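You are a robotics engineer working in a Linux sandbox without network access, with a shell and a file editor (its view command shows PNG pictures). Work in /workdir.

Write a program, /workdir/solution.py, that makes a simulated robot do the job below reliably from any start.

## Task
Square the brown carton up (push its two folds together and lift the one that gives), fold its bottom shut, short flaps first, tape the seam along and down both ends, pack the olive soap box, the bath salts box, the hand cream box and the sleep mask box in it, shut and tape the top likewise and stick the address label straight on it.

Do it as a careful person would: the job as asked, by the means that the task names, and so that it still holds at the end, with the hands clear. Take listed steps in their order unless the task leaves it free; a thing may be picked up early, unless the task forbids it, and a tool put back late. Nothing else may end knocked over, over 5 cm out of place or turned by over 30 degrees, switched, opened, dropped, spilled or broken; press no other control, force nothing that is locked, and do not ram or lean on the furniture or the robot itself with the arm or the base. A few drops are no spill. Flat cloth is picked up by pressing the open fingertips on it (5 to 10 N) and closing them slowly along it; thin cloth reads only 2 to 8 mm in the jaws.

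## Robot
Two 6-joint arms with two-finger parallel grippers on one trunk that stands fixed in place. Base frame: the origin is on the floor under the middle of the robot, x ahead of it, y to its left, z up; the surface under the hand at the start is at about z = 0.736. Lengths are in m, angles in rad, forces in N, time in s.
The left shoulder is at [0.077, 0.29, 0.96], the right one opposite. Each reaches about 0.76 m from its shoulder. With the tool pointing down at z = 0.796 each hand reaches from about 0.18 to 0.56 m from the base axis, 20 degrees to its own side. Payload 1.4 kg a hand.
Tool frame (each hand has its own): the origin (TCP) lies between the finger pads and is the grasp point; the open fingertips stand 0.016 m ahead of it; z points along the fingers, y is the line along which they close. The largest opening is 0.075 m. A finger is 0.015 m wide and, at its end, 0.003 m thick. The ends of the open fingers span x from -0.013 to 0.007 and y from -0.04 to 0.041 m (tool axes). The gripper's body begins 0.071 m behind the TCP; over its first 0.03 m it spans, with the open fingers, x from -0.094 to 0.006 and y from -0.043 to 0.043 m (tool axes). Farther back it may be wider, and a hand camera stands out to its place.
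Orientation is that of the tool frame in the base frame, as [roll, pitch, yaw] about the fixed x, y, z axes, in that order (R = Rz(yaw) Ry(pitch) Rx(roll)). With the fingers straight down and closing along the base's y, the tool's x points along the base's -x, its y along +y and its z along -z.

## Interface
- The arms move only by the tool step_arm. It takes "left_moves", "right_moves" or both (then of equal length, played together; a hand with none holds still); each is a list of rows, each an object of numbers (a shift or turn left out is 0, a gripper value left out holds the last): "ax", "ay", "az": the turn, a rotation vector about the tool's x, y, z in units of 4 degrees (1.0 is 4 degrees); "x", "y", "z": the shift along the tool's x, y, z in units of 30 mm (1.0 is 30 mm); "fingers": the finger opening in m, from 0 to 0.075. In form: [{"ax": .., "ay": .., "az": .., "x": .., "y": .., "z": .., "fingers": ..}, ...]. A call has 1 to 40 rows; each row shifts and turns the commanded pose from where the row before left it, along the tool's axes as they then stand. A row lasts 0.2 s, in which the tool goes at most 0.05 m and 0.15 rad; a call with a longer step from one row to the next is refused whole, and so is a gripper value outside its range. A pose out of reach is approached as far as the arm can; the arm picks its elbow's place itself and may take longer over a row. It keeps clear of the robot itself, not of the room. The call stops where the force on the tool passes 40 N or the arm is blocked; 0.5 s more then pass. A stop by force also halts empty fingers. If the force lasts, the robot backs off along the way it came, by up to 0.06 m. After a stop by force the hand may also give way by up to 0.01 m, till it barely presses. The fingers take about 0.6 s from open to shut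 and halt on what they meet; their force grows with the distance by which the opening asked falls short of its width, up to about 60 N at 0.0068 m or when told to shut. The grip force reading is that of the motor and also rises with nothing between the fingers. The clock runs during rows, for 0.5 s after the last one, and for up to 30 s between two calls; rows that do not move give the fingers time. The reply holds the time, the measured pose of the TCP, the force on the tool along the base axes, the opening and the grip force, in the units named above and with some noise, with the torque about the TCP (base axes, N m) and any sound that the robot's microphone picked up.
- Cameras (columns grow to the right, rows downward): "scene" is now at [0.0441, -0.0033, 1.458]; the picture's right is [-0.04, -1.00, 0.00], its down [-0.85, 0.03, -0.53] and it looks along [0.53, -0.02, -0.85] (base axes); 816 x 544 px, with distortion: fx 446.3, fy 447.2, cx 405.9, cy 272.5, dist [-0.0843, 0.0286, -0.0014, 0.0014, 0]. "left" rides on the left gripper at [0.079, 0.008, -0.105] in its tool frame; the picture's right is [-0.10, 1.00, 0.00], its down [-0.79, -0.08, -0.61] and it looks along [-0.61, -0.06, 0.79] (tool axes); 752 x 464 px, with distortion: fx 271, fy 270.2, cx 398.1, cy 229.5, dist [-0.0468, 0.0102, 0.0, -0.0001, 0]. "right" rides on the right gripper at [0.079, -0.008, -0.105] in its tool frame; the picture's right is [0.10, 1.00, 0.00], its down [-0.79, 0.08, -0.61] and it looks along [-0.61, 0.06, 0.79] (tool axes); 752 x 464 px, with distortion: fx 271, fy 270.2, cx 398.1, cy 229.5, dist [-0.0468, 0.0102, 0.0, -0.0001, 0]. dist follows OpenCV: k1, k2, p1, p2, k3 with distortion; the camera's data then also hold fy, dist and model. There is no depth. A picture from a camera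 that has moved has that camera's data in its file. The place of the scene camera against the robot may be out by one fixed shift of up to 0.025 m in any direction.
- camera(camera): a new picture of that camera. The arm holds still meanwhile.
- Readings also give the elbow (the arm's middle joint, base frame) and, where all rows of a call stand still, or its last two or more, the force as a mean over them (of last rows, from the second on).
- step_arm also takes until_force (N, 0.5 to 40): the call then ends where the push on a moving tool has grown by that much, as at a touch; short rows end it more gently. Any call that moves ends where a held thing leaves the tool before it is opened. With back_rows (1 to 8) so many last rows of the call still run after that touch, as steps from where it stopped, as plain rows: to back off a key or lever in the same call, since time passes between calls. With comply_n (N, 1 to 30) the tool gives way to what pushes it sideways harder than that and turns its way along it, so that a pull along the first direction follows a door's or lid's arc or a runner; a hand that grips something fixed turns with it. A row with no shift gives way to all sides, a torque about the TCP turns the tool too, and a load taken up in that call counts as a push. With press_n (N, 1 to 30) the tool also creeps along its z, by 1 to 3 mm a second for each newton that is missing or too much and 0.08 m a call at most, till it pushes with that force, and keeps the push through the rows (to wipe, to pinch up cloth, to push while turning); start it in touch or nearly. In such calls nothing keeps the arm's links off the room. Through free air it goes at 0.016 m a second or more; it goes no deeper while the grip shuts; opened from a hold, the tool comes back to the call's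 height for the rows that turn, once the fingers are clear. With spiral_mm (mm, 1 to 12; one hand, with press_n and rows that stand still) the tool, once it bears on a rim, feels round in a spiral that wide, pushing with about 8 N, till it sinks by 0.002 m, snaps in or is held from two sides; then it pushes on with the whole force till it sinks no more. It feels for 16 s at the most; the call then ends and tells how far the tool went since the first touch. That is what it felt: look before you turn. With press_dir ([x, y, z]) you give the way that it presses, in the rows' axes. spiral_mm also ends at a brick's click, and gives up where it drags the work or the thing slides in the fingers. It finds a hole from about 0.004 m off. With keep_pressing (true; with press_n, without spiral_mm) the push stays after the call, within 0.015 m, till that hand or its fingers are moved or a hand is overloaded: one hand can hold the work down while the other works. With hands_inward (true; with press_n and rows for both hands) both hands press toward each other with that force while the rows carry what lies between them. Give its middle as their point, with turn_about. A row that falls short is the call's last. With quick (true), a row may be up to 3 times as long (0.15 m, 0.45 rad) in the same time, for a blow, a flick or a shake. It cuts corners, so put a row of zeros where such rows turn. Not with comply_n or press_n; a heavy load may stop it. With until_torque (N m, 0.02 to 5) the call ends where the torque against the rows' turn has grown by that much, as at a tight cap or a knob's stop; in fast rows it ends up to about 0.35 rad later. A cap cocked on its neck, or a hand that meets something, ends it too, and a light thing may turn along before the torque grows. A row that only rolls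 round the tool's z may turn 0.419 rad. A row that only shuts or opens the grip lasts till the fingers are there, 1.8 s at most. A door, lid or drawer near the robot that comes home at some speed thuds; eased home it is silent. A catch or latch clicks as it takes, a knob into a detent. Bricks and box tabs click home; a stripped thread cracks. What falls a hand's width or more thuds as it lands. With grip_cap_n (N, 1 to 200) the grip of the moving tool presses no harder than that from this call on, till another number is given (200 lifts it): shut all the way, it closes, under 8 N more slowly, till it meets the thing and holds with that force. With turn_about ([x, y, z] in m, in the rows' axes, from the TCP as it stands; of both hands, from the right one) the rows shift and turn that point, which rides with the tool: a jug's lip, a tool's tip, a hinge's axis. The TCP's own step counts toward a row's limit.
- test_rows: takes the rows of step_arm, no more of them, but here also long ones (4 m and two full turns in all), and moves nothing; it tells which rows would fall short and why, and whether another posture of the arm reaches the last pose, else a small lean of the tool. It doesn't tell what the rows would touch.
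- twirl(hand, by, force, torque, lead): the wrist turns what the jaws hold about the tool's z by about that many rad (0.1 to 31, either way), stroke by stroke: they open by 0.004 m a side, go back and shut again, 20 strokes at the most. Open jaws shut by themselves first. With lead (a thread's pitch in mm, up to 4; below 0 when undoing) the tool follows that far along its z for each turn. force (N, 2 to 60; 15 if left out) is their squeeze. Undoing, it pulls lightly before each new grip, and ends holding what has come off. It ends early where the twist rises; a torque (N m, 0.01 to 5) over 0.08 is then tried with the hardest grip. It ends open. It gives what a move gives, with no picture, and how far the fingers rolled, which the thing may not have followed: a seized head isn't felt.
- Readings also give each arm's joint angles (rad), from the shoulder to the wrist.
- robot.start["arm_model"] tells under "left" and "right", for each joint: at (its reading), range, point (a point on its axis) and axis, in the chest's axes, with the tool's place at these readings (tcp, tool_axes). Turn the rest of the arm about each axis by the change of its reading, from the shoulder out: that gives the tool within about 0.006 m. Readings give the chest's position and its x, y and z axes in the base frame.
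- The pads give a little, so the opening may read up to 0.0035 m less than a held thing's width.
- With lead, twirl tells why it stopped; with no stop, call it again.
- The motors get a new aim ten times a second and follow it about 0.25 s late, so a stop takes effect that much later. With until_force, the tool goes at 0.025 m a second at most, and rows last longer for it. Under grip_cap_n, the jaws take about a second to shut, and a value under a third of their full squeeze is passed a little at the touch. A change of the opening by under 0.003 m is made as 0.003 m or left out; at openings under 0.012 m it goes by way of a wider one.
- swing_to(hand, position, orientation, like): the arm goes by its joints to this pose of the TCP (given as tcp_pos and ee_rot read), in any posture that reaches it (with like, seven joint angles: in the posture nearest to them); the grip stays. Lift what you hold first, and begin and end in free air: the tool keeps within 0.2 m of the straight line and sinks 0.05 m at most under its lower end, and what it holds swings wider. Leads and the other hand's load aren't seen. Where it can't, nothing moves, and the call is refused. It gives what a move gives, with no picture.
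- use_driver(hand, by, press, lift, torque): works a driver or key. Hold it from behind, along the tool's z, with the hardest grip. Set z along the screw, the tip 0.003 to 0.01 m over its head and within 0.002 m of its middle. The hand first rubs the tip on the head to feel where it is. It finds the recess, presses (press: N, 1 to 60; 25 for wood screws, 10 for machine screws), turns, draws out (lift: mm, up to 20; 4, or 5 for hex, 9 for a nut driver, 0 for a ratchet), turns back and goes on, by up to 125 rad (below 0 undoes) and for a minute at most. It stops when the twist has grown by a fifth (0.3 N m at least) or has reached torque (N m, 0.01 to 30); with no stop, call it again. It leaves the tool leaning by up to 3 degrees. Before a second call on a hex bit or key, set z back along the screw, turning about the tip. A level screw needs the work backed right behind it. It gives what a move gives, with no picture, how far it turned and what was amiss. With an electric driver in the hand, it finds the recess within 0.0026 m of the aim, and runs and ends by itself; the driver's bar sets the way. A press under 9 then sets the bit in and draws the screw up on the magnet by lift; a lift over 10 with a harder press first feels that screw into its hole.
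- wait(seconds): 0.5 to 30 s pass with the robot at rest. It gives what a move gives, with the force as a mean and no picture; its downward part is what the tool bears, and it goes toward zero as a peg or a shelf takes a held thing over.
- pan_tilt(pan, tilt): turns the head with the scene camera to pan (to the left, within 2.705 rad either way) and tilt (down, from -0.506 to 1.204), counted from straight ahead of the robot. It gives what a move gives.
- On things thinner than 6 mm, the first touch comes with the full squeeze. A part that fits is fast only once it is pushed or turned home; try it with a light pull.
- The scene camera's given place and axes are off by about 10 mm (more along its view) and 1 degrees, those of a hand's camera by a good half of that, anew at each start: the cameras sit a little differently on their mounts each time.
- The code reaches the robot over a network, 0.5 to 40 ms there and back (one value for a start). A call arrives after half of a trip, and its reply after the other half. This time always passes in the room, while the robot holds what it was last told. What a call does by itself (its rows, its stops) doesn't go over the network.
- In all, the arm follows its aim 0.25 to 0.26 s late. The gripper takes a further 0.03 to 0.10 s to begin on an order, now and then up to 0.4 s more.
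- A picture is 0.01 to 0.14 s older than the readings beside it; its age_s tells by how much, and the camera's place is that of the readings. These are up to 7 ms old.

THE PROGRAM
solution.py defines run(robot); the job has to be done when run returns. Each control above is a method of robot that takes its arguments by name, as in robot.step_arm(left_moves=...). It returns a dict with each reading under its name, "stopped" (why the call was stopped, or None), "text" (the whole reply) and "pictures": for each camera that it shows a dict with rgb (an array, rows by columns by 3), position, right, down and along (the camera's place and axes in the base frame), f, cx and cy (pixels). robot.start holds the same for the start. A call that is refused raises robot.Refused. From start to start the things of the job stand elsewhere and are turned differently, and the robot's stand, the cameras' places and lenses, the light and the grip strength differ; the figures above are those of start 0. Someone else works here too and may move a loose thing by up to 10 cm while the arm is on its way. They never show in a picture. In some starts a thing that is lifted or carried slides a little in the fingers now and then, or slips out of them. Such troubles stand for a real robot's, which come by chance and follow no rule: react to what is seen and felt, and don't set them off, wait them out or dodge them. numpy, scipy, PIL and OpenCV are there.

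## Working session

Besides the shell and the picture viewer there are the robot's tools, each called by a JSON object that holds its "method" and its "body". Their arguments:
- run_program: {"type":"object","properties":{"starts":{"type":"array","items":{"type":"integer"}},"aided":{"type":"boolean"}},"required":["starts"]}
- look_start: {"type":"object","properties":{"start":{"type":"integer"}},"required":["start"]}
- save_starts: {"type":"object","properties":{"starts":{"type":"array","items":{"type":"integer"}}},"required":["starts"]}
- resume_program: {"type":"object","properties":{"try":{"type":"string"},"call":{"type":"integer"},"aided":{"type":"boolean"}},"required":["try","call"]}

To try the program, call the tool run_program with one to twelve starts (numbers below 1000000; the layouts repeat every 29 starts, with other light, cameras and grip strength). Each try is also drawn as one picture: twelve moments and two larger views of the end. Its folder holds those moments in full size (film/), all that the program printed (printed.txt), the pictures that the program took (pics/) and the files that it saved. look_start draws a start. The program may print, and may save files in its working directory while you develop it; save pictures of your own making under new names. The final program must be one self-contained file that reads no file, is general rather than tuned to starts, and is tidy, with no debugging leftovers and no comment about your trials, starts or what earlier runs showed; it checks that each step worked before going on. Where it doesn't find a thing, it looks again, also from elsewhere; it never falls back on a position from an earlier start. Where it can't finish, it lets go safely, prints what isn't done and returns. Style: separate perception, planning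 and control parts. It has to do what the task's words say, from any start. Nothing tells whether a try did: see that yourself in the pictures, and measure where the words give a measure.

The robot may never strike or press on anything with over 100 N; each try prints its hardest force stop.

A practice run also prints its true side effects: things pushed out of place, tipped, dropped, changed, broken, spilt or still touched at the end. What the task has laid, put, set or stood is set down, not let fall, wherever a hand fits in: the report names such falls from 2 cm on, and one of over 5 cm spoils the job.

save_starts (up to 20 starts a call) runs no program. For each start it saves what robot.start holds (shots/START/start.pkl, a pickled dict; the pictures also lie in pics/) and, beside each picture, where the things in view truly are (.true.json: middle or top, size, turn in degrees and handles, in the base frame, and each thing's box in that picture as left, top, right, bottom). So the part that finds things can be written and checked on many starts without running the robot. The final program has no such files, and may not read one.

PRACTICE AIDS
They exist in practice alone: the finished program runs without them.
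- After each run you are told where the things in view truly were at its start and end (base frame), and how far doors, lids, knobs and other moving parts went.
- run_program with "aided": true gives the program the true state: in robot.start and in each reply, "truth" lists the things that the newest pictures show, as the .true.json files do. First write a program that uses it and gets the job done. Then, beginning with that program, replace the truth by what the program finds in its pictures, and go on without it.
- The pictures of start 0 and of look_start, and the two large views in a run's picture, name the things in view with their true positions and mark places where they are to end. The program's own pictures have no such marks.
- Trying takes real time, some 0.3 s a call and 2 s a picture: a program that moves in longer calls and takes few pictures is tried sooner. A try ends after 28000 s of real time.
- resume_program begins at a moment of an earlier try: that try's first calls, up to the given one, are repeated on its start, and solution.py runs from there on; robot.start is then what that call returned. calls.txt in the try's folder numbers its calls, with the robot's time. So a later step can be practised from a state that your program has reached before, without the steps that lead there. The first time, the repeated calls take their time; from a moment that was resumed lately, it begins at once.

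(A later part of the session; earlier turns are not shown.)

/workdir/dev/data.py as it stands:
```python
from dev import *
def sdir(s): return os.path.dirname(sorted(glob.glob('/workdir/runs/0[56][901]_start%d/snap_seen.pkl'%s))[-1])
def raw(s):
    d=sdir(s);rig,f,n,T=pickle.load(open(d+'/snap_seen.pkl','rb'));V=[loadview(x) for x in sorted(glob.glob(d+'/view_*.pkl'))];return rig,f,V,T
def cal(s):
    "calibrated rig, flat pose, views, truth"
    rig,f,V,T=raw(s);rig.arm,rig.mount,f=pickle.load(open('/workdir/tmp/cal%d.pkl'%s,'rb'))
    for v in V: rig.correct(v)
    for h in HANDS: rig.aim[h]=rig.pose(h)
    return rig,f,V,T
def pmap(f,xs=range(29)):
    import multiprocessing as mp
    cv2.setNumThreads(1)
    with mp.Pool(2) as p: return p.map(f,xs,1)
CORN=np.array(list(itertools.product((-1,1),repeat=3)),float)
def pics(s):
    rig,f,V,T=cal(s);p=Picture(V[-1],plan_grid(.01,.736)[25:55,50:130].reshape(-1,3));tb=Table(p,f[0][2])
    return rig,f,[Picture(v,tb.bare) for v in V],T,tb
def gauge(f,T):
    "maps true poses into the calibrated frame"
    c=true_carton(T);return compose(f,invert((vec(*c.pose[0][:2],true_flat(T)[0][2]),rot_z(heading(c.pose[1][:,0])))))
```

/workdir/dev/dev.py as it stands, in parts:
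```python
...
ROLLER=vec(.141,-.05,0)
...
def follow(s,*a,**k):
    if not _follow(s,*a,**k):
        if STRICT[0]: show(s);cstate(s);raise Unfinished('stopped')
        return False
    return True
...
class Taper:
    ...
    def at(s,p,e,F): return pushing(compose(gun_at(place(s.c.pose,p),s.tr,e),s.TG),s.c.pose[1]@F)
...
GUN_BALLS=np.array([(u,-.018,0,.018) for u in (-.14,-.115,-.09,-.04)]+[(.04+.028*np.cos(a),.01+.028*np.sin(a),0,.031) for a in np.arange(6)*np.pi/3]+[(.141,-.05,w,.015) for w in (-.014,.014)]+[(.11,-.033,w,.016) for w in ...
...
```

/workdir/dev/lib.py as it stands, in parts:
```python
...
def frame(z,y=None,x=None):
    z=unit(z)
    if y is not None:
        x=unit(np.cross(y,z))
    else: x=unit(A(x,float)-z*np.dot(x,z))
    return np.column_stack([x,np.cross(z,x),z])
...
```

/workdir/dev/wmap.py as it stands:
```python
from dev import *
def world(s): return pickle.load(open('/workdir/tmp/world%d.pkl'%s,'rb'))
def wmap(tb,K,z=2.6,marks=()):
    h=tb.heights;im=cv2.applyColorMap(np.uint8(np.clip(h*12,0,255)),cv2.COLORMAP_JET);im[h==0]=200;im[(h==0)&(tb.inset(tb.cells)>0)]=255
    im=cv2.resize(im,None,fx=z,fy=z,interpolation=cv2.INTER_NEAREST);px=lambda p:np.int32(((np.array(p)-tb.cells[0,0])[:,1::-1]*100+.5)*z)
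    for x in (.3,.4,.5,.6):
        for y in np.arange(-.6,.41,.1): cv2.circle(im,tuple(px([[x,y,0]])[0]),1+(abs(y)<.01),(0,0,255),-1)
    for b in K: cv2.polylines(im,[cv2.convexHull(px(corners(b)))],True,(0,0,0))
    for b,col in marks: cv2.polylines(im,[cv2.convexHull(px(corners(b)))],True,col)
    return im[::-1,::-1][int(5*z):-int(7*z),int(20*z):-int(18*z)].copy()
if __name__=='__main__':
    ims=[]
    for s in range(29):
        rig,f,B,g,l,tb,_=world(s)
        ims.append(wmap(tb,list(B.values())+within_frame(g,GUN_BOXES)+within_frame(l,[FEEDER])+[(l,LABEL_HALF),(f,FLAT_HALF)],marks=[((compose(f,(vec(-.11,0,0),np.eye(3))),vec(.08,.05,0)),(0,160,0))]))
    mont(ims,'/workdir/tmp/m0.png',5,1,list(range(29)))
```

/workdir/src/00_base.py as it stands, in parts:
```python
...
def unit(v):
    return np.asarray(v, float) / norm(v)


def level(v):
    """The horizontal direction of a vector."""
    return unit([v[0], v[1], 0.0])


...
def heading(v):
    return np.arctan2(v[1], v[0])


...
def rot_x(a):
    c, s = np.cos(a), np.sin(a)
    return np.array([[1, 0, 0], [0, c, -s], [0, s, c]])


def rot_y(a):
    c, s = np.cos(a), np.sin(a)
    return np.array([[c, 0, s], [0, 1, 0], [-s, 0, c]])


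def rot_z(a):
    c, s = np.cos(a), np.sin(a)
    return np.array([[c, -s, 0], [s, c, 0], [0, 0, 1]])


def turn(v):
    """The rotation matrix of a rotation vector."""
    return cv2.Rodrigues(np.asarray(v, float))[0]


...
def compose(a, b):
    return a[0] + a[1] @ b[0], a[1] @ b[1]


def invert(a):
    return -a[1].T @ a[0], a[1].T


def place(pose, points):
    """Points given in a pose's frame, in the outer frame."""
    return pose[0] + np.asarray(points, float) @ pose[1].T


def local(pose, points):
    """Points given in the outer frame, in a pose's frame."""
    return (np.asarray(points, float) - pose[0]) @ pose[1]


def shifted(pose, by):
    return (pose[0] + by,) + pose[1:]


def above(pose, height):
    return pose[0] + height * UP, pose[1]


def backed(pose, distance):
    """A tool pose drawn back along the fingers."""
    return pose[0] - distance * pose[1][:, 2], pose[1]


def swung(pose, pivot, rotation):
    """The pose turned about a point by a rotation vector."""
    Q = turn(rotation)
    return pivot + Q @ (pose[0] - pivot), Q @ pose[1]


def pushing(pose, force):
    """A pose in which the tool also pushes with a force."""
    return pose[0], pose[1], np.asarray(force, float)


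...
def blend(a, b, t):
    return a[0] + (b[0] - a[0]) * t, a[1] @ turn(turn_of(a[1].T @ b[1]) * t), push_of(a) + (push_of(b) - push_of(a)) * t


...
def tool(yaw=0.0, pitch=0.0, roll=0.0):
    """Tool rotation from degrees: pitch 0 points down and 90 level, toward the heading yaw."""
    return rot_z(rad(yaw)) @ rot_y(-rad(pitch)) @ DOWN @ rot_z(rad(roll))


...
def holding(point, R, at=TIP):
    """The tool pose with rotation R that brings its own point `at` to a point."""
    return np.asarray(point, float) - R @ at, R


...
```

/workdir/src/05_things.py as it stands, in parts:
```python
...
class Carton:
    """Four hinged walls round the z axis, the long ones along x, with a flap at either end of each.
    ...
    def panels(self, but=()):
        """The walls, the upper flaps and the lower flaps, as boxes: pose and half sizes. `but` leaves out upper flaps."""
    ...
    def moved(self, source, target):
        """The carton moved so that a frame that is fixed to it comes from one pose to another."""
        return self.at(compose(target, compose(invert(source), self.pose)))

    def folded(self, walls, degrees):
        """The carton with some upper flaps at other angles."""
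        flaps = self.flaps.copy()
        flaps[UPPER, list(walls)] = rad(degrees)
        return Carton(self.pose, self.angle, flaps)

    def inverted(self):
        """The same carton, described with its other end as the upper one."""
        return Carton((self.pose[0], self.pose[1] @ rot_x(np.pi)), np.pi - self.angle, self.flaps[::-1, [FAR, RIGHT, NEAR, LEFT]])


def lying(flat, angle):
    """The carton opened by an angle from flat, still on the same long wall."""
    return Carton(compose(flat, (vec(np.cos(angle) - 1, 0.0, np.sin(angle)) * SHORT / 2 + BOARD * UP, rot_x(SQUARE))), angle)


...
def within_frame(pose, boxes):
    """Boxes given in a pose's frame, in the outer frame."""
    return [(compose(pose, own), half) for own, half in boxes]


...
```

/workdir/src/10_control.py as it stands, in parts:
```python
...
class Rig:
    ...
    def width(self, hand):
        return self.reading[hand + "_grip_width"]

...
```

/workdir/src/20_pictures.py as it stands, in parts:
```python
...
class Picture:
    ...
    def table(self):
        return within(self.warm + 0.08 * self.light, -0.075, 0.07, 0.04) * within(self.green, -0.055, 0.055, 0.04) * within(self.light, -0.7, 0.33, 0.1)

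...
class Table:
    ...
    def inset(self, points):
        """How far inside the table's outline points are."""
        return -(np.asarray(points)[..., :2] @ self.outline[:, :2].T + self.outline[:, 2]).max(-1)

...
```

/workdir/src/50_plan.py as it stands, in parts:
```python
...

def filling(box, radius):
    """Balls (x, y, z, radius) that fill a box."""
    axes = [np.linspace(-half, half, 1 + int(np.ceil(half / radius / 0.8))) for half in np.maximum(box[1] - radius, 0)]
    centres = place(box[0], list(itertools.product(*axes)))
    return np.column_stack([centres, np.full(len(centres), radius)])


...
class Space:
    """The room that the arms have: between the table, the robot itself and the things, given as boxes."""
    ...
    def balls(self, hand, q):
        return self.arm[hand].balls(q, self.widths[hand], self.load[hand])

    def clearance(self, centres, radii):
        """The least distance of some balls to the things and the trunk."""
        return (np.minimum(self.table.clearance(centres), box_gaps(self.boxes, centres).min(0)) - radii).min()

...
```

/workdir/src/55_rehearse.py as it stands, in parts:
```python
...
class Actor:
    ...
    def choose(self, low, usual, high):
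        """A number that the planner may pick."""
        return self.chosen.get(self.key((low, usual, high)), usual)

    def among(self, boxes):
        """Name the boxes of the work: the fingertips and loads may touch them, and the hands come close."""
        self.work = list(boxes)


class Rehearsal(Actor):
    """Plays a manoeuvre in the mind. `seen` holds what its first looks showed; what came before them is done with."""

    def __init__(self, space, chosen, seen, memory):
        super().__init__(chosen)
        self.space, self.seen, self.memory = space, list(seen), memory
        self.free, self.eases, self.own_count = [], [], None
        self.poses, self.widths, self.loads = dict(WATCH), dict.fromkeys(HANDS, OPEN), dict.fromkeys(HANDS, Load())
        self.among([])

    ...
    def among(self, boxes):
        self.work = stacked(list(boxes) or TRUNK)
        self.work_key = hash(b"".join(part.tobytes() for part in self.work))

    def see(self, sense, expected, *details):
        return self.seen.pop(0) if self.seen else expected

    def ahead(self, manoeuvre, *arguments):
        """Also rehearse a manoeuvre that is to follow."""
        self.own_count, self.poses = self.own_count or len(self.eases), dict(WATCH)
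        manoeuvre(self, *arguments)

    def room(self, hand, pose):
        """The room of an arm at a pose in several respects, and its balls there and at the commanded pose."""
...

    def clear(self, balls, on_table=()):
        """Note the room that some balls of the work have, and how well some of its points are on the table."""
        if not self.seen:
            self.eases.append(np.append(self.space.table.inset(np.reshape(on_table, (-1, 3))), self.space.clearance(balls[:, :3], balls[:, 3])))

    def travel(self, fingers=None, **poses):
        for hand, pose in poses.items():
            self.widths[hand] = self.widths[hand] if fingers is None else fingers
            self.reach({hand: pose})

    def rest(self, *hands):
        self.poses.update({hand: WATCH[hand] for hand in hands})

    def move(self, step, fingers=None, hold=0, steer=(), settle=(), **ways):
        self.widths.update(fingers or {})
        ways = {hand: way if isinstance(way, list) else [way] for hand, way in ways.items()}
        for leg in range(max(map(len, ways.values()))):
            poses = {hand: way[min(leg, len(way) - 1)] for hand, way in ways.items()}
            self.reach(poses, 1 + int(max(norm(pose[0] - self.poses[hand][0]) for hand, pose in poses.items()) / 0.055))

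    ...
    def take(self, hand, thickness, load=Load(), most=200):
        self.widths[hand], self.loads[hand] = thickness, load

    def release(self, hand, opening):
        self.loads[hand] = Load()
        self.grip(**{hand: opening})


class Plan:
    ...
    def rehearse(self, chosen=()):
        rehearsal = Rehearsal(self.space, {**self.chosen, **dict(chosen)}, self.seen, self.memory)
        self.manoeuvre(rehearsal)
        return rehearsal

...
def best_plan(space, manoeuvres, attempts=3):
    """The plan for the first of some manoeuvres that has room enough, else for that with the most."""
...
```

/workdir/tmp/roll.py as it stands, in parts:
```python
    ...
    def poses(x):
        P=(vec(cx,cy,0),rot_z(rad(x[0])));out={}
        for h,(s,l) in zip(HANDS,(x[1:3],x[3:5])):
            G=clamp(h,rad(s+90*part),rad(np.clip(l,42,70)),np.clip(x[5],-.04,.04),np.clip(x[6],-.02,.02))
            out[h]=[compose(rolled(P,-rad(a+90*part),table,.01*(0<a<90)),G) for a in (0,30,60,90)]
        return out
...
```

```bash
cd /workdir && python3 - <<'E'
def sub(f,a,b):
    s=open(f).read();assert a in s,(f,a);open(f,'w').write(s.replace(a,b))
f='src/55_rehearse.py'
s=open(f).read();a=s.index("    def clear(self");b=s.index("    def travel(")
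open(f,'w').write(s[:a]+'''    def mind(self, *eases):
        self.eases += [] if self.seen else [vec(*eases)]

    def fit_in(self, pose, balls, feet=()):
        self.mind(self.space.clearance(place(pose, balls[:, :3]), balls[:, 3]), *(self.space.table.inset(place(pose, foot)) for foot in feet))

'''+s[b:])
sub(f,'''        """Also rehearse a manoeuvre that is to follow."""
''','')
sub(f,'''        self.work = list(boxes)

''','''        self.work = list(boxes)

    def ahead(self, manoeuvre, *arguments):
        """Name a manoeuvre that is to follow, and must be left room."""

    def mind(self, *eases):
        """Name further distances that must be kept above 0."""

    def fit_in(self, pose, balls, feet=()):
        """Name a pose of the work in which its balls must be clear of the things and its feet on the table."""

''')
sub('src/50_plan.py','''def filling(box, radius):
    """Balls (x, y, z, radius) that fill a box."""
    axes = [np.linspace(-half, half, 1 + int(np.ceil(half / radius / 0.8))) for half in np.maximum(box[1] - radius, 0)]
    centres = place(box[0], list(itertools.product(*axes)))
    return np.column_stack([centres, np.full(len(centres), radius)])
''','''def filling(halves, radius):
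    """Balls (x, y, z, radius) that fill a box round the origin."""
    axes = [np.linspace(-half, half, 1 + int(np.ceil(half / max(0.8 * radius, 0.01)))) for half in np.maximum(np.subtract(halves, radius), 0)]
    return np.array(list(itertools.product(*axes, [radius])))
''')
E
cat > src/60_moves.py <<'E'


# ======================================================================================
# Planning: the manoeuvres
# ======================================================================================
# In this part the angles of hands, flaps and the gun are in degrees, and forces in N.

FLAT_BALLS = filling(FLAT_HALF * (1, 1, 0), 0.002) + (0.0, 0.0, 0.01, 0.0)
FLAT_BALLS = FLAT_BALLS[(np.abs(FLAT_BALLS[:, :2]) > FLAT_HALF[:2] - 0.003).any(1)]
CARTON_BALLS, SHUT_BALLS = filling((0.122, 0.092, LONG_HINGE + FLAP), 0.03), filling((0.122, 0.092, TOP), 0.03)
HANGING_BALLS = filling((0.15, 0.085, LONG_HINGE + FLAP), 0.03)
FEET = CORNERS[::2] * (0.1, 0.07, 0.0)


def slanting(frame, along, across=0.0, roll=0.0):
    """The tool rotation that points down, leaning toward a frame's x and y; unrolled, it closes along that y."""
    return frame[1] @ rot_x(rad(across)) @ tool(0, along, roll)


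def touching(frame, point, R, force=(0.0, 0.0, 0.0), at=TIP):
    """The tool pose that brings the fingertips to a point of a frame, and pushes with a force in its axes."""
    return pushing(holding(place(frame, point), R, at), frame[1] @ force)


def spot(do, height, *yaws):
    """A level pose between the arms, for the carton."""
    return vec(do.choose(0.3, 0.42, 0.62), do.choose(-0.32, -0.16, 0.0), height), rot_z(rad(do.choose(*yaws)))


def load_of(grip, balls, weight, centre=(0.0, 0.0, 0.0), point=None):
    """The load of a hand whose pose is `grip` in the frame of the thing that it holds."""
    return Load(np.column_stack([local(grip, balls[:, :3]), balls[:, 3]]), weight, local(grip, centre), TIP if point is None else local(grip, point))


# ---- Squaring the carton up

def shift_flat(do, flat):
    """Slide the flat carton, under two fingertips, to where it can be opened."""
    goal = spot(do, flat[0][2], -120, -90, -60)
    bulge = vec(do.choose(-0.1, 0.0, 0.1), do.choose(-0.1, 0.0, 0.1), 0.0)
    way = [shifted(blend(flat, goal, t)[:2], 4 * t * (1 - t) * bulge) for t in np.linspace(0, 1, 7)[1:]]
    for pose in way:
        do.fit_in(pose, FLAT_BALLS, FEET * 0.6)
    points = {hand: vec(-SIDE[hand] * do.choose(0.03, 0.12, 0.17), do.choose(-0.1, -0.02, 0.1), 0.011) for hand in HANDS}
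    R = {hand: tool(do.choose(-110, -15 - 45 * SIDE[hand], 80), do.choose(0, 20, 45), -90 * SIDE[hand]) for hand in HANDS}

    def tips(pose, height, force):
        return {hand: touching(pose, points[hand] + height * UP, R[hand], -force * UP) for hand in HANDS}

    do.among([(above(flat, FLAT_HALF[2]), FLAT_HALF)])
    do.travel(0.0, **tips(flat, 0.025, 0))
    flat = do.see("flat", flat)
    for pose, height, force in [(flat, 0, 0), (flat, 0, 6)] + [(pose, 0, 6) for pose in way] + [(goal, 0, 0), (goal, 0.04, 0)]:
        do.move(0.012, **tips(pose, height, force))
    do.ahead(open_up, goal)


def push_folds(do, flat):
    """Push the flat carton's folds together and lift the right one until the walls stand; gives it as it then lies."""
    across = {hand: do.choose(-10, 0, 40) for hand in HANDS}
    lean = {"left": do.choose(18, 22, 35), "right": -do.choose(12, 16, 30)}

    def left(x, z, force, least_lean=0):
        return touching(flat, (x, 0.0, z), slanting(flat, max(lean["left"], least_lean), across["left"], -90), force)

    def right(x, z, force):
        return touching(flat, (x, 0.0, z), slanting(flat, lean["right"], across["right"], -90), force)

    do.among([(above(flat, FLAT_HALF[2]), FLAT_HALF)])
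    do.fit_in(flat, FLAT_BALLS * (0, 0, 1, 1), [(-0.2, -0.02, 0.0), (0.2, -0.02, 0.0)])
    do.travel(0.0, left=left(-0.203, 0.03, (0, 0, 0)), right=right(0.203, 0.03, (0, 0, 0)))
    flat = do.see("flat", flat)
    do.move(0.015, settle=HANDS, left=left(-0.203, 0.022, (0, 0, 0)), right=right(0.203, 0.022, (0, 0, 0)))
    do.move(0.006, left=left(-0.203, 0.001, (0, 0, -1)), right=right(0.203, 0.001, (0, 0, -1)))
    do.move(0.004, left=left(-0.194, 0.001, (8, 0, -4)), right=right(0.194, 0.001, (-8, 0, 0)))
    for angle, radius, force in ((7, 0.164, 10), (7, 0.164, 32), (15, 0.163, 28), (25, 0.162, 10), (40, 0.161, 4),
                                 (60, 0.159, 3), (75, 0.145, 1), (88, 0.14, 1)):
        x, _, z = vec((LONG - SHORT) / 2, 0.0, BOARD) + rot_y(-rad(angle)) @ (radius, 0.0, -0.003 - 0.005 * angle / 88)
        push = -force * unit((x + FLAT_HALF[0], 0.0, z))
        do.among(lying(flat, rad(angle)).panels() if angle > 70 else [])
        do.move(0.008, left=left(-0.194, 0.001, (-push[0], 0, -2 - force / 10), 32 * (angle > 70)), right=right(x, z, push))
    do.among([])
    do.move(0.012, right=right(x + 0.125, z, (0, 0, 0)))
    do.move(0.02, left=[left(-0.2, 0.005, (0, 0, 0), 32), left(-0.21, 0.1, (0, 0, 0), 32)], right=right(x + 0.125, z + 0.04, (0, 0, 0)))
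    do.rest("right")
    return do.see("lying", lying(flat, rad(33)))


def flap_grip(do, hand):
    """A hand's pose in the frame of the short flap that it holds by the free edge."""
    along = do.choose(-0.045, -0.03, 0.03) if hand == "left" else do.choose(-0.035, 0.0, 0.03)
    return vec(along, 0.0, FLAP - 0.022), tool(0, do.choose(-30, 0, 30), 180 * (hand == "left"))


def lift_and_shear(do, carton, grips):
    """Lift the lying carton by its short flaps, and shear it past square so that it will stay nearly square."""
    flap = carton.flap(LEFT)
    first = compose(flap, (grips["left"][0], rot_x(rad(do.choose(38, 47, 52))) @ grips["left"][1]))
    do.among(carton.panels())
    do.travel(0.05, left=shifted(first, 0.025 * flap[1][:, 2] + 0.005 * UP))
    do.among(carton.panels(but=[LEFT]))
    do.move(0.015, settle=["left"], left=first)
    do.grip(left=0.028)
    do.among([])
    do.move(0.01, {"left": 0.0}, left=shifted(first, 0.04 * UP - 0.005 * flap[1][:, 2]))
    do.take("left", BOARD)

    middle = vec(do.choose(0.4, 0.46, 0.52), do.choose(-0.12, 0.0, 0.08), carton.wall(NEAR)[0][2] + do.choose(0.24, 0.27, 0.34))
    aloft = middle, rot_z(rad(do.choose(-20, 0, 20))) @ rot_y(-rad(do.choose(40, 55, 65))) @ rot_z(-SQUARE)
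    held = Carton(aloft, rad(do.choose(38, 50, 65))).flap(LEFT)
    hanging = Carton(aloft, rad(62)).folded([LEFT], -17)
    lifted = compose(above(first, 0.22), invert(grips["left"]))
    for t in (0.6, 1.0):
        hanging = hanging.moved(hanging.flap(LEFT), blend(lifted, held, t))
        do.fit_in(hanging.pose, HANGING_BALLS)
    do.move(0.02, settle=["left"], left=[above(first, 0.22), compose(held, grips["left"])])
    hanging = do.see("hanging", hanging)

    second = compose(hanging.flap(RIGHT), grips["right"])
    do.among(hanging.panels())
    do.travel(0.06, right=backed(second, 0.055))
    do.move(0.015, settle=["right"], right=second)
    do.take("right", BOARD)
    do.among([])
    for angle in (70, 100, 134, 88):
        do.move(0.015, **{hand: compose(Carton(aloft, rad(angle)).flap(END_WALL[hand]), grips[hand]) for hand in HANDS})


def on_flap(carton, hand, angle, along, R, force, opening=0.0, radius=0.055):
    """The pose in which a hand pushes its short flap shut with its outer fingertip."""
    outer = -np.sign(R[:, 1] @ carton.wall(END_WALL[hand])[1][:, 1]) * opening / 2
    return touching(carton.flap(END_WALL[hand], UPPER, rad(angle)), (along, -BOARD / 2, radius), R, force * Y, TIP + outer * Y)


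def stand_and_lock(do, height, grips):
    """Stand the carton on its lower flaps, and tuck the upper short flaps between the long ones, which keeps it square."""
    carton = Carton(spot(do, height + LONG_HINGE + FLAP, -110, -88, -65)).folded(ENDS, (do.choose(-55, -35, -10), do.choose(-40, -15, 0)))
    do.fit_in(carton.pose, CARTON_BALLS, FEET)
    for step, lift, settle in ((0.02, 0.06, ()), (0.02, 0.02, HANDS), (0.008, -0.003, ())):
        do.move(step, settle=settle, **{hand: above(compose(carton.flap(END_WALL[hand]), grips[hand]), lift) for hand in HANDS})
    carton = Carton(do.see("standing", carton).pose, SQUARE, carton.flaps)
    do.among(carton.panels(but=ENDS))
    do.move(0.012, right=[compose(carton.flap(RIGHT, UPPER, rad(angle)), grips["right"]) for angle in (0, 12, 25)])
    along = {hand: place(grips[hand], TIP)[0] for hand in HANDS}
    across = {hand: do.choose(0, 25, 40) for hand in HANDS}
    for angle, opening, lean, radius, force in ((35, 0.02, 20, 0.042, 1), (50, 0.045, 10, 0.045, 2), (70, 0.05, -5, 0.05, 3), (85, 0.05, -25, 0.05, 3)):
        right = slanting(carton.pose, lean, across["right"] * (angle - 25) / 60, -90)
        do.move(0.008, {"right": opening}, right=on_flap(carton, "right", angle, along["right"], right, force, opening, radius))
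    left = slanting(carton.pose, do.choose(20, 30, 50), across["left"], -90)
    do.move(0.008, {"left": 0.035}, left=[on_flap(carton, "left", angle, along["left"], left, 2, 0.035) for angle in np.linspace(-15, 80, 6)])
    for angle, force in ((100, 4), (75, 0), (50, 0), (25, 0)):
        do.move(0.012, dict.fromkeys(HANDS, 0.0), left=on_flap(carton, "left", angle, along["left"], left, force),
                right=on_flap(carton, "right", angle, along["right"], right, force))
    return carton.folded(ENDS, 50)


def open_up(do, flat):
    return stand_up(do, push_folds(do, flat))


def stand_up(do, carton):
    grips = {hand: flap_grip(do, hand) for hand in HANDS}
    lift_and_shear(do, carton, grips)
    carton = stand_and_lock(do, carton.wall(NEAR)[0][2] - BOARD / 2, grips)
    do.ahead(fold_flaps, carton)
    return carton


# ---- Folding

def fold_short_flaps(do, carton, deepest):
    """Bend the short flaps in beyond level, so that they stay nearly level."""
    R = {hand: slanting(carton.pose, SIDE[hand] * do.choose(28, 35, 55), do.choose(-15, 0, 30), 90 - 90 * SIDE[hand]) for hand in HANDS}
    first = deg(carton.flaps[UPPER, list(ENDS)].min()) - 22

    def tips(angles, force):
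        return {hand: [on_flap(carton, hand, angle, 0.02, R[hand], force) for angle in angles] for hand in HANDS}

    do.among(carton.panels())
    do.travel(0.0, **{hand: way[0] for hand, way in tips([first], 0).items()})
    do.among(carton.panels(but=ENDS))
    do.move(0.012, hold=6, **tips(np.linspace(first + 20, deepest, 7), 4))
    do.move(0.02, **tips(np.linspace(deepest - 15, 40, 4), 0))
    return carton.folded(ENDS, 80)


def long_flap_grip(carton, hand, tilt, angle, force=0.0):
    """The pose in which a hand holds its long flap by the corner at its own end of the carton."""
    grip = vec(-0.1, 0.0, 0.07), tool(0, 90 - tilt, 90 - 90 * SIDE[hand])
    return pushing(compose(carton.flap(SIDE_WALL[hand], UPPER, rad(angle)), grip), -force * UP)


def fold_flaps(do, carton, deepest=135):
    """Fold the upper flaps, the short ones first. The left hand ends holding the near flap, which stands half open."""
    carton = fold_short_flaps(do, carton, deepest)
    tilt = {"left": do.choose(10, 25, 45), "right": do.choose(25, 45, 65)}

    def grip(hand, angle, force=0.0):
        return long_flap_grip(carton, hand, tilt[hand], angle, force)

    def seize(hand, twist):
        angle = deg(carton.flaps[UPPER, SIDE_WALL[hand]])
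        R = grip(hand, angle + twist)[1]
        do.travel(0.04, **{hand: (backed(grip(hand, angle), 0.05)[0], R)})
        do.among(carton.panels(but=ENDS + (SIDE_WALL[hand],)))
        do.move(0.015, **{hand: (grip(hand, angle)[0], R)})
        do.take(hand, BOARD)
        do.move(0.02, **{hand: [grip(hand, angle, 2) for angle in np.linspace(angle + 10, 45, 3)]})

    carton = do.see("standing", carton)
    do.among(carton.panels())
    R = slanting(carton.pose, -do.choose(22, 30, 38), do.choose(-10, 0, 25))
    do.travel(right=touching(carton.pose, (-0.05, 0.03, SHORT_HINGE + 0.05), R))
    do.among(carton.panels(but=ENDS))
    do.move(0.012, right=touching(carton.pose, (-0.05, 0.03, SHORT_HINGE - 0.02), R, -3 * UP))
    seize("left", do.choose(-15, 0, 20))
    do.move(0.02, right=touching(carton.pose, (-0.02, 0.035, SHORT_HINGE + 0.1), R))
    carton = do.see("standing", carton.folded([NEAR], 45))
    do.among(carton.panels())
    seize("right", do.choose(0, 15, 25))
    do.among([])
    do.move(0.02, hold=8, **{hand: [grip(hand, angle, 3) for angle in (62, 80)] for hand in HANDS})
    do.move(0.02, **{hand: [grip(hand, angle) for angle in (62, 42)] for hand in HANDS})
    do.release("right", 0.03)
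    do.move(0.02, right=backed(grip("right", 42), 0.06))
    return carton.folded(SIDES, 42), tilt["left"]


def fold(do, carton, gun, deepest):
    """Fold the upper flaps, and draw the carton to where it can be taped."""
    carton, tilt = fold_flaps(do, carton, deepest)
    do.among(carton.panels())
    do.rest("right")
    do.among([])
    goal = spot(do, carton.pose[0][2], -80, -55, -30)
    way = [carton.at(blend(carton.pose, goal, t)[:2]) for t in np.linspace(0, 1, 4)]
    for carton in way[1:]:
        do.fit_in(carton.pose, CARTON_BALLS, FEET)
    grips = [long_flap_grip(carton, "left", tilt, 42) for carton in way]
    do.move(0.015, left=[above(grip, 0.004) for grip in grips] + grips[-1:])
    do.release("left", 0.03)
    do.move(0.02, left=backed(grips[-1], 0.05))
    do.ahead(tape, carton, gun)
    return carton


# ---- Taping

def take_gun(do, gun, grip, around=()):
    do.among(within_frame(gun, GUN_BOXES) + list(around))
    do.travel(0.06, right=above(compose(gun, grip), 0.07))
    gun = do.see("gun", gun)
    do.among(within_frame(gun, GUN_BOXES) + list(around))
    do.move(0.015, settle=["right"], right=[above(compose(gun, grip), 0.06), compose(gun, grip)])
    do.take("right", 2 * HANDLE[1][1], load_of(grip, GUN_BALLS, GUN_WEIGHT, GUN_CENTRE, ROLLER))
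    do.among(around)
    return gun


def lay_gun(do, gun, grip, around=()):
    do.move(0.012, right=compose(gun, grip))
    do.release("right", 0.035)
    do.among(within_frame(gun, GUN_BOXES) + list(around))
    do.move(0.025, right=above(compose(gun, grip), 0.07))


def move_gun(do, gun, goal):
    """Lay the gun in another pose near by."""
    grip = vec(-0.075, HANDLE[0][0][1], -0.003), tool(0, do.choose(-5, 5, 40))
    gun, lift = take_gun(do, gun, grip), do.choose(0.01, 0.015, 0.1)
    do.move(0.012, right=[above(compose(blend(gun, goal, t), grip), lift) for t in (0.0, 0.5, 1.0)])
    lay_gun(do, goal, grip)
    return goal


def taping_grip(do):
    """The right hand's pose on the gun for taping; the wrist reaches it only if the gun lies well turned to the left."""
    return vec(-0.06, HANDLE[0][0][1], -0.003), tool(180, do.choose(-20, 0, 25))


def park_gun(do, gun):
    """Lay the gun aside, turned so that it can be taken for taping."""
    goal = vec(do.choose(0.35, 0.5, 0.62), do.choose(-0.7, -0.56, -0.45), gun[0][2]), rot_z(rad(do.choose(10, 40, 80)))
    do.fit_in(goal, GUN_BALLS, [HANDLE[0][0], ROLL])
    move_gun(do, gun, goal)
    do.ahead(take_gun, goal, taping_grip(do))
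    return goal


def tape(do, carton, gun):
    """Press the long flaps shut and tape up the right end, along the seam and down the left end, where the blade cuts."""
    grip, wall, top = taping_grip(do), END + 0.0125, TOP + 0.0125

    def roller(x, z, elevation, force=(0.0, 0.0, 0.0)):
        pose = holding((x, 0.0, z), rot_y(rad(elevation)) @ rot_x(SQUARE), ROLLER)
        return pushing(compose(compose(carton.pose, pose), grip), carton.pose[1] @ force)

    def roll(*where, **left):
        do.move(0.008, steer=["right"], right=roller(*where), **left)

    rising, falling = do.choose(100, 108, 114), do.choose(34, 40, 43)
    gun = take_gun(do, gun, grip, carton.panels())
    do.move(0.025, right=above(compose(gun, grip), 0.08))
    do.travel(right=roller(wall + 0.035, 0.01, rising))
    grip = do.see("gun_grip", grip)
    do.take("right", 2 * HANDLE[1][1], load_of(grip, GUN_BALLS, GUN_WEIGHT, GUN_CENTRE, ROLLER))

    press = partial(touching, carton.pose, R=slanting(carton.pose, do.choose(35, 45, 60)))
    do.travel(OPEN, left=press((-0.075, 0.0, TOP + 0.08)))
    do.among(carton.panels(but=ENDS + SIDES))
    do.move(0.012, left=press((-0.075, 0.0, TOP + 0.04), force=(0, 0, -5)))
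    do.move(0.012, {"left": 0.035}, left=press((-0.075, 0.0, TOP), force=(0, 0, -12)))
    carton = do.see("standing", carton.folded(ENDS + SIDES, 90))
    do.among(carton.panels())

    do.move(0.015, settle=["right"], right=roller(wall + 0.012, -0.003, rising))
    roll(wall, -0.003, rising, -5 * X, left=press((-0.075, 0.0, TOP), force=(3, 0, -12)))
    roll(wall, 0.022, rising, -5 * X)
    roll(wall, 0.042, rising, -4 * X)
    roll(wall, top + 0.004, 104, left=press((-0.075, 0.0, TOP), force=(0, 0, -12)))
    roll(0.097, top + 0.004, 100)
    roll(0.097, top, 98, -7 * UP)
    roll(0.06, top, 90, -7 * UP)

    do.move(0.025, left=press((-0.115, 0.0, TOP + 0.05)))
    R = carton.pose[1] @ tool(do.choose(-90, -35, 20), do.choose(20, 50, 62), do.choose(-100, -25, 50))
    steady = partial(touching, carton.pose, (do.choose(-0.09, -0.06, 0.05), do.choose(0.05, 0.06, 0.066), TOP), R)
    do.travel(0.0, left=above(backed(steady(), 0.03), 0.01))
    for x in (0.02, -0.03, -0.07):
        roll(x, top, 80 + 200 * x, -7 * UP)
    do.move(0.012, left=[steady(), steady((0, 0, -12))])
    roll(-0.102, top, 62, -6 * UP)
    roll(-0.104, top + 0.002, 62)
    roll(-wall - 0.006, top + 0.002, 55)
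    roll(-wall - 0.006, 0.04, falling)
    for z, elevation in ((0.04, falling), (0.018, falling), (-0.003, falling), (-0.003, 52), (-0.003, 62)):
        roll(-wall, z, elevation, 4.5 * X, left=steady((-3, 0, -12)))
    roll(-wall - 0.03, -0.003, 60, left=steady((0, 0, -10)))
    do.move(0.02, left=[steady(), above(backed(steady(), 0.03), 0.01)])
    do.rest("left")
    do.travel(right=above(compose(gun, grip), 0.05))
    lay_gun(do, gun, grip, carton.panels())
    return carton


# ---- Carrying the carton

def carry(do, way, spins):
    """Pinch the carton's end walls between the closed fingertips, and lead the point between them through level or rolled poses."""
    R = {hand: slanting((None, np.eye(3)), SIDE[hand] * do.choose(35, 50, 66), do.choose(*spins), do.choose(-105, -90, -75)) for hand in HANDS}

    def tips(pose, gap, force, down=0.0):
        return {hand: touching(pose, -SIDE[hand] * (END + gap) * X, pose[1] @ R[hand], SIDE[hand] * force * X - down * pose[1][2]) for hand in HANDS}

    do.travel(0.0, **tips(way[0], 0.025, 0))
    do.move(0.01, **tips(way[0], 0, 0))
    do.move(0.01, **tips(way[0], 0, 11))
    do.among([])
    for pose in way[1:-1]:
        do.move(0.015, **tips(pose, 0, 11, -0.5))
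    for gap, force, down in ((0, 11, 1.5), (0, 0, 0), (0.025, 0, 0)):
        do.move(0.01, **tips(way[-1], gap, force, down))


def roll_over(do, carton, height, lifts):
    """Roll the carton a quarter turn away from the robot, at these heights over the table."""
    start = place(carton.pose, -0.012 * UP), rot_z(heading(carton.pose[1][:, 0]))
    goal = spot(do, height, -115, -88, -60)
    way = [compose(blend((vec(*start[0][:2], height), start[1]), goal, t), (lift * UP, rot_x(-rad(angle))))
           for t, angle, lift in zip((0.4, 1, 1, 1), (10, 45, 80, 88), lifts)]
    do.among(carton.panels())
    carry(do, [start] + way, (35, 65, 95))
    carton = carton.moved(start, compose(goal, (lifts[-1] * UP, rot_x(-SQUARE))))
    do.fit_in(carton.pose, CARTON_BALLS[CARTON_BALLS[:, 2] < 0.04])
    do.fit_in(above(goal, TOP), SHUT_BALLS, FEET)
    return carton


def lay_down(do, carton, height):
    carton = roll_over(do, carton, height, (0.15, 0.155, 0.11, 0.084))
    do.ahead(roll_over, carton, height, (0.11, 0.118, 0.09, 0.0645))
    return carton


def set_upright(do, carton, height):
    carton = roll_over(do, carton, height, (0.11, 0.118, 0.09, 0.0645)).inverted()
    do.ahead(try_packing, carton)
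    return carton


def restand(do, carton, following):
    """Carry the standing carton to where a manoeuvre can follow."""
    start = above(carton.pose, 0.01)
    goal = spot(do, start[0][2], -115, -80, -35)
    do.among(carton.panels())
    way = [blend(start, goal, t)[:2] for t in np.linspace(0, 1, 4)]
    carry(do, [start] + [above(pose, 0.01) for pose in way] + [goal], (-10, 30, 80))
    for pose in way[1:]:
        do.fit_in(above(pose, -0.01), CARTON_BALLS, FEET)
    carton = carton.at(above(goal, -0.01))
    do.ahead(following, carton)
    return carton


# ---- Packing

QUARTERS = ((-1, 1), (1, 1), (-1, -1), (1, -1))
GENTLE = 14


def box_grip(do, half, *leans):
    """A hand's pose on one of the goods, which it holds across its width."""
    return holding((do.choose(-1, 0, 1) * (half[0] - 0.016), 0.0, max(half[2] - 0.024, 0.006 - half[2])), tool(0, do.choose(*leans)))


def pick_box(do, hand, name, box, grip, around):
    (pose, half), askew = box, compose((np.zeros(3), rot_x(rad(do.choose(-12, 0, 12)))), grip)
    do.among([box] + around)
    do.travel(min(2 * half[1] + 0.024, OPEN), **{hand: above(compose(pose, askew), 0.06)})
    pose = do.see("box", pose, name)
    do.among([(pose, half)] + around)
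    do.move(0.02, settle=[hand], **{hand: above(compose(pose, askew), 0.035)})
    do.move(0.012, **{hand: compose(pose, askew)})
    do.take(hand, 2 * half[1], load_of(grip, filling(half, 0.012), 1.0), GENTLE)
    do.among(around)
    do.move(0.02, **{hand: above(compose(pose, askew), 0.05)})


def put_box(do, hand, box, grip, entry, around):
    """Bring a box down from a height to its place, and let go of it."""
    pose = compose(box[0], compose((0.006 * UP, rot_x(rad(do.choose(-15, 0, 15)))), grip))
    over = swung(above(pose, entry), pose[0], rad([do.choose(-12, 0, 12), do.choose(-12, 0, 12), 0.0]))
    over = over[0], turn(rad([do.choose(-25, 0, 25), do.choose(-25, 0, 25), 0.0])) @ over[1]
    do.among(around)
    do.travel(**{hand: over})
    do.move(0.02, settle=[hand], **{hand: blend(pose, over, 0.02 / entry)})
    do.move(0.008, **{hand: pose})
    do.release(hand, 0.011)
    do.move(0.02, **{hand: over})


def put_in(do, hand, half, grip, carton, quarter, packed):
    """Set a box down in a quarter of the carton."""
    least, most = half[:2] + (0.004, 0.009), vec(LONG, SHORT) / 2 - half[:2] - (0.008, 0.011)
    middle = (least + (most - least) * (do.choose(0, 0.3, 1), do.choose(0, 0.3, 1))) * quarter
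    box = compose(carton.pose, (vec(*middle, half[2] - SHORT_HINGE + BOARD / 2), rot_z(np.pi * (quarter[0] > 0)))), half
    put_box(do, hand, box, grip, 0.19, carton.panels() + packed)
    return box


def try_packing(do, carton):
    """A rehearsal of packing, with a box of the largest kind."""
    half = vec(0.04, 0.025, 0.016)
    for quarter in QUARTERS:
        do.take("right", 2 * half[1])
        put_in(do, "right", half, box_grip(do, half, -30, -18, 10), carton, quarter, [])


def pack(do, name, box, carton, quarter, packed):
    grip = box_grip(do, box[1], -30, -18, 10)
    pick_box(do, "right", name, box, grip, carton.panels())
    return put_in(do, "right", box[1], grip, carton, quarter, packed)


def pass_on(do, name, box, carton, quarter, packed, hand, yaw):
    """Lay a box where the right hand can take it for packing."""
    (middle, _), half = box
    grip = box_grip(do, half, -30, 0, 45)
    goal = vec(do.choose(0.26, 0.4, 0.6), do.choose(-0.12, 0.02, 0.15), middle[2]), rot_z(rad(yaw + do.choose(-70, 0, 70)))
    do.fit_in(goal, filling(half + 0.005, 0.012), CORNERS[::2] * half)
    pick_box(do, hand, name, box, grip, carton.panels())
    put_box(do, hand, (goal, half), grip, 0.06, carton.panels())
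    do.ahead(pack, name, (goal, half), carton, quarter, packed)
    return goal, half


# ---- Labelling

def stick_label(do, carton, label):
    """Peel the label off its feeder by its free end, lay it on the near half of the top, and dab it down."""
    yaw, pitch, aside = do.choose(-25, 0, 25), do.choose(52, 65, 75), do.choose(-0.015, 0.0, 0.015)

    def pinch(frame, x, z, pitch):
        return compose(frame, holding((x, aside, z), tool(yaw, pitch, 90)))

    do.among(carton.panels() + within_frame(label, [FEEDER]))
    do.travel(0.036, left=pinch(label, -0.075, 0.002, pitch))
    label = do.see("label", label)
    do.move(0.012, settle=["left"], left=[pinch(label, -0.07, -0.003, pitch), pinch(label, -0.039, -0.003, pitch)])
    do.take("left", 0.0)
    do.move(0.008, left=[pinch(label, -0.044, 0.017, pitch), pinch(label, -0.059, 0.057, pitch)])
    do.move(0.015, left=pinch(label, -0.099, 0.137, pitch))
    do.take("left", 0.0, Load(np.array([(0.0, 0.0, 0.075, 0.05)])))

    goal, pitch = compose(carton.pose, (vec(0.0, -0.037, TOP), np.eye(3))), do.choose(52, 60, 66)
    R = slanting(goal, -do.choose(5, 25, 45), 0, 180)

    def dab(x, z, force=0.0):
        return touching(goal, (x, 0.0, z), R, -force * UP)

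    do.travel(left=pinch(goal, -0.013, 0.11, pitch))
    do.take("left", 0.0)
    do.travel(0.045, right=dab(0.12, 0.05))
    do.move(0.01, left=[pinch(goal, x, z, pitch) for x, z in ((-0.013, 0.062), (-0.029, 0.04), (-0.038, 0.012))])
    do.move(0.015, right=[pose for x in (0.04, 0.015) for pose in (dab(x, 0.015), dab(x, 0), dab(x, 0, 7), dab(x, 0.015))][:-1])
    do.release("left", 0.014)
    do.move(0.01, left=[pinch(goal, -0.075, 0.018, pitch), pinch(goal, -0.13, 0.06, pitch)])
    do.rest("left")
    do.move(0.015, right=[dab(0.015, 0.012)] + [pose for x in (-0.01, -0.03, -0.05) for pose in (dab(x, 0.012), dab(x, 0), dab(x, 0, 7), dab(x, 0.012))])
    return goal
E
cat > dev/feas.py <<'E'
from dev import *
import time
from data import pmap
from wmap import world,wmap
def W(s):
    rig,f,B,g,l,tb,_=world(s);rig.load={h:Load() for h in HANDS};return rig,f,B,g,l,tb
NAMES='J1 J2 J3 J4 J5 J6 reach things self table work'.split()
def worst(plan,n=2):
    "the tightest places of a plan"
    import traceback
    R=sol.Rehearsal;tags={};r0,m0=R.reach,R.mind
    def where(): return next('%s:%d'%(fr.name,fr.lineno) for fr in traceback.extract_stack()[::-1] if '60_moves' in fr.filename and fr.name!='roll')
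    def reach(s,poses,parts=1): tags[len(s.eases)]=(where(),[h[0]+'.'+k for h in poses for k in NAMES]+['arms']);r0(s,poses,parts)
    def mind(s,*e): tags[len(s.eases)]=(where(),['fit']+['foot']*20);m0(s,*e)
    R.reach,R.mind=reach,mind
    try: E=plan.rehearse().eases
    finally: R.reach,R.mind=r0,m0
    L=sorted((e.min(),tags[i][0]+' '+tags[i][1][e.argmin()]) for i,e in enumerate(E));o={}
    for e,t in L: o.setdefault(t,e)
    return ', '.join('%.0f %s'%(e*1000,t) for t,e in list(o.items())[:n] if e<.004 or t==L[0][1])
def xy(p): return '(%.2f %.2f %.0f)'%(*p[0][:2],deg(heading(p[1][:,0])))
def result(plan): return plan.manoeuvre(Rehearsal(plan.space,plan.chosen,plan.seen,plan.memory))
def solve(rig,tb,boxes,*ms,**k):
    t=time.process_time();p=best_plan(Space(rig,tb,boxes),ms,**k);p.t=time.process_time()-t;p.txt='%s [%.0fs]'%(worst(p),p.t);return p
E
cat > tmp/f1.py <<'E'
import sys; sys.path.insert(0,'/workdir/dev')
from feas import *
def one(s):
    rig,f,B,g,l,tb=W(s);O=list(B.values())+within_frame(l,[FEEDER])+[(l,LABEL_HALF)]
    p=solve(rig,tb,O+[(above(f,.007),FLAT_HALF)],partial(park_gun,gun=g),attempts=1);g=result(p);o='%d park %s %s'%(s,xy(g),p.txt)
    p=solve(rig,tb,O+within_frame(g,GUN_BOXES),partial(open_up,flat=f),attempts=1);c=result(p);o+='\n   open %s %s'%(xy(c.pose),p.txt)
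    print(o,flush=True)
pmap(one,eval(sys.argv[1]))
E
time python3 tmp/f1.py "[14,0,2,4]"
```

```text
14 park (0.50 -0.54 35) 12 lay_gun:261 r.table [0s]
   open (0.40 -0.13 -91) 4 fold_flaps:215 arms [6s]
0 park (0.50 -0.57 37) 12 move_gun:271 r.things [0s]
   open (0.39 -0.14 -92) 6 fold_flaps:215 r.work [6s]
2 park (0.50 -0.56 41) -2 take_gun:251 r.reach, 0 take_gun:254 r.reach [0s]
   open (0.46 -0.16 -89) 1 stand_and_lock:148 r.J4, 2 stand_and_lock:138 foot [4s]
4 park (0.50 -0.56 40) 12 lay_gun:261 r.table [0s]
   open (0.39 -0.18 -95) -3 push_folds:74 r.things, -0 push_folds:81 l.things [8s]
real	0m15.000s
user	0m25.313s
sys	0m0.137s
```

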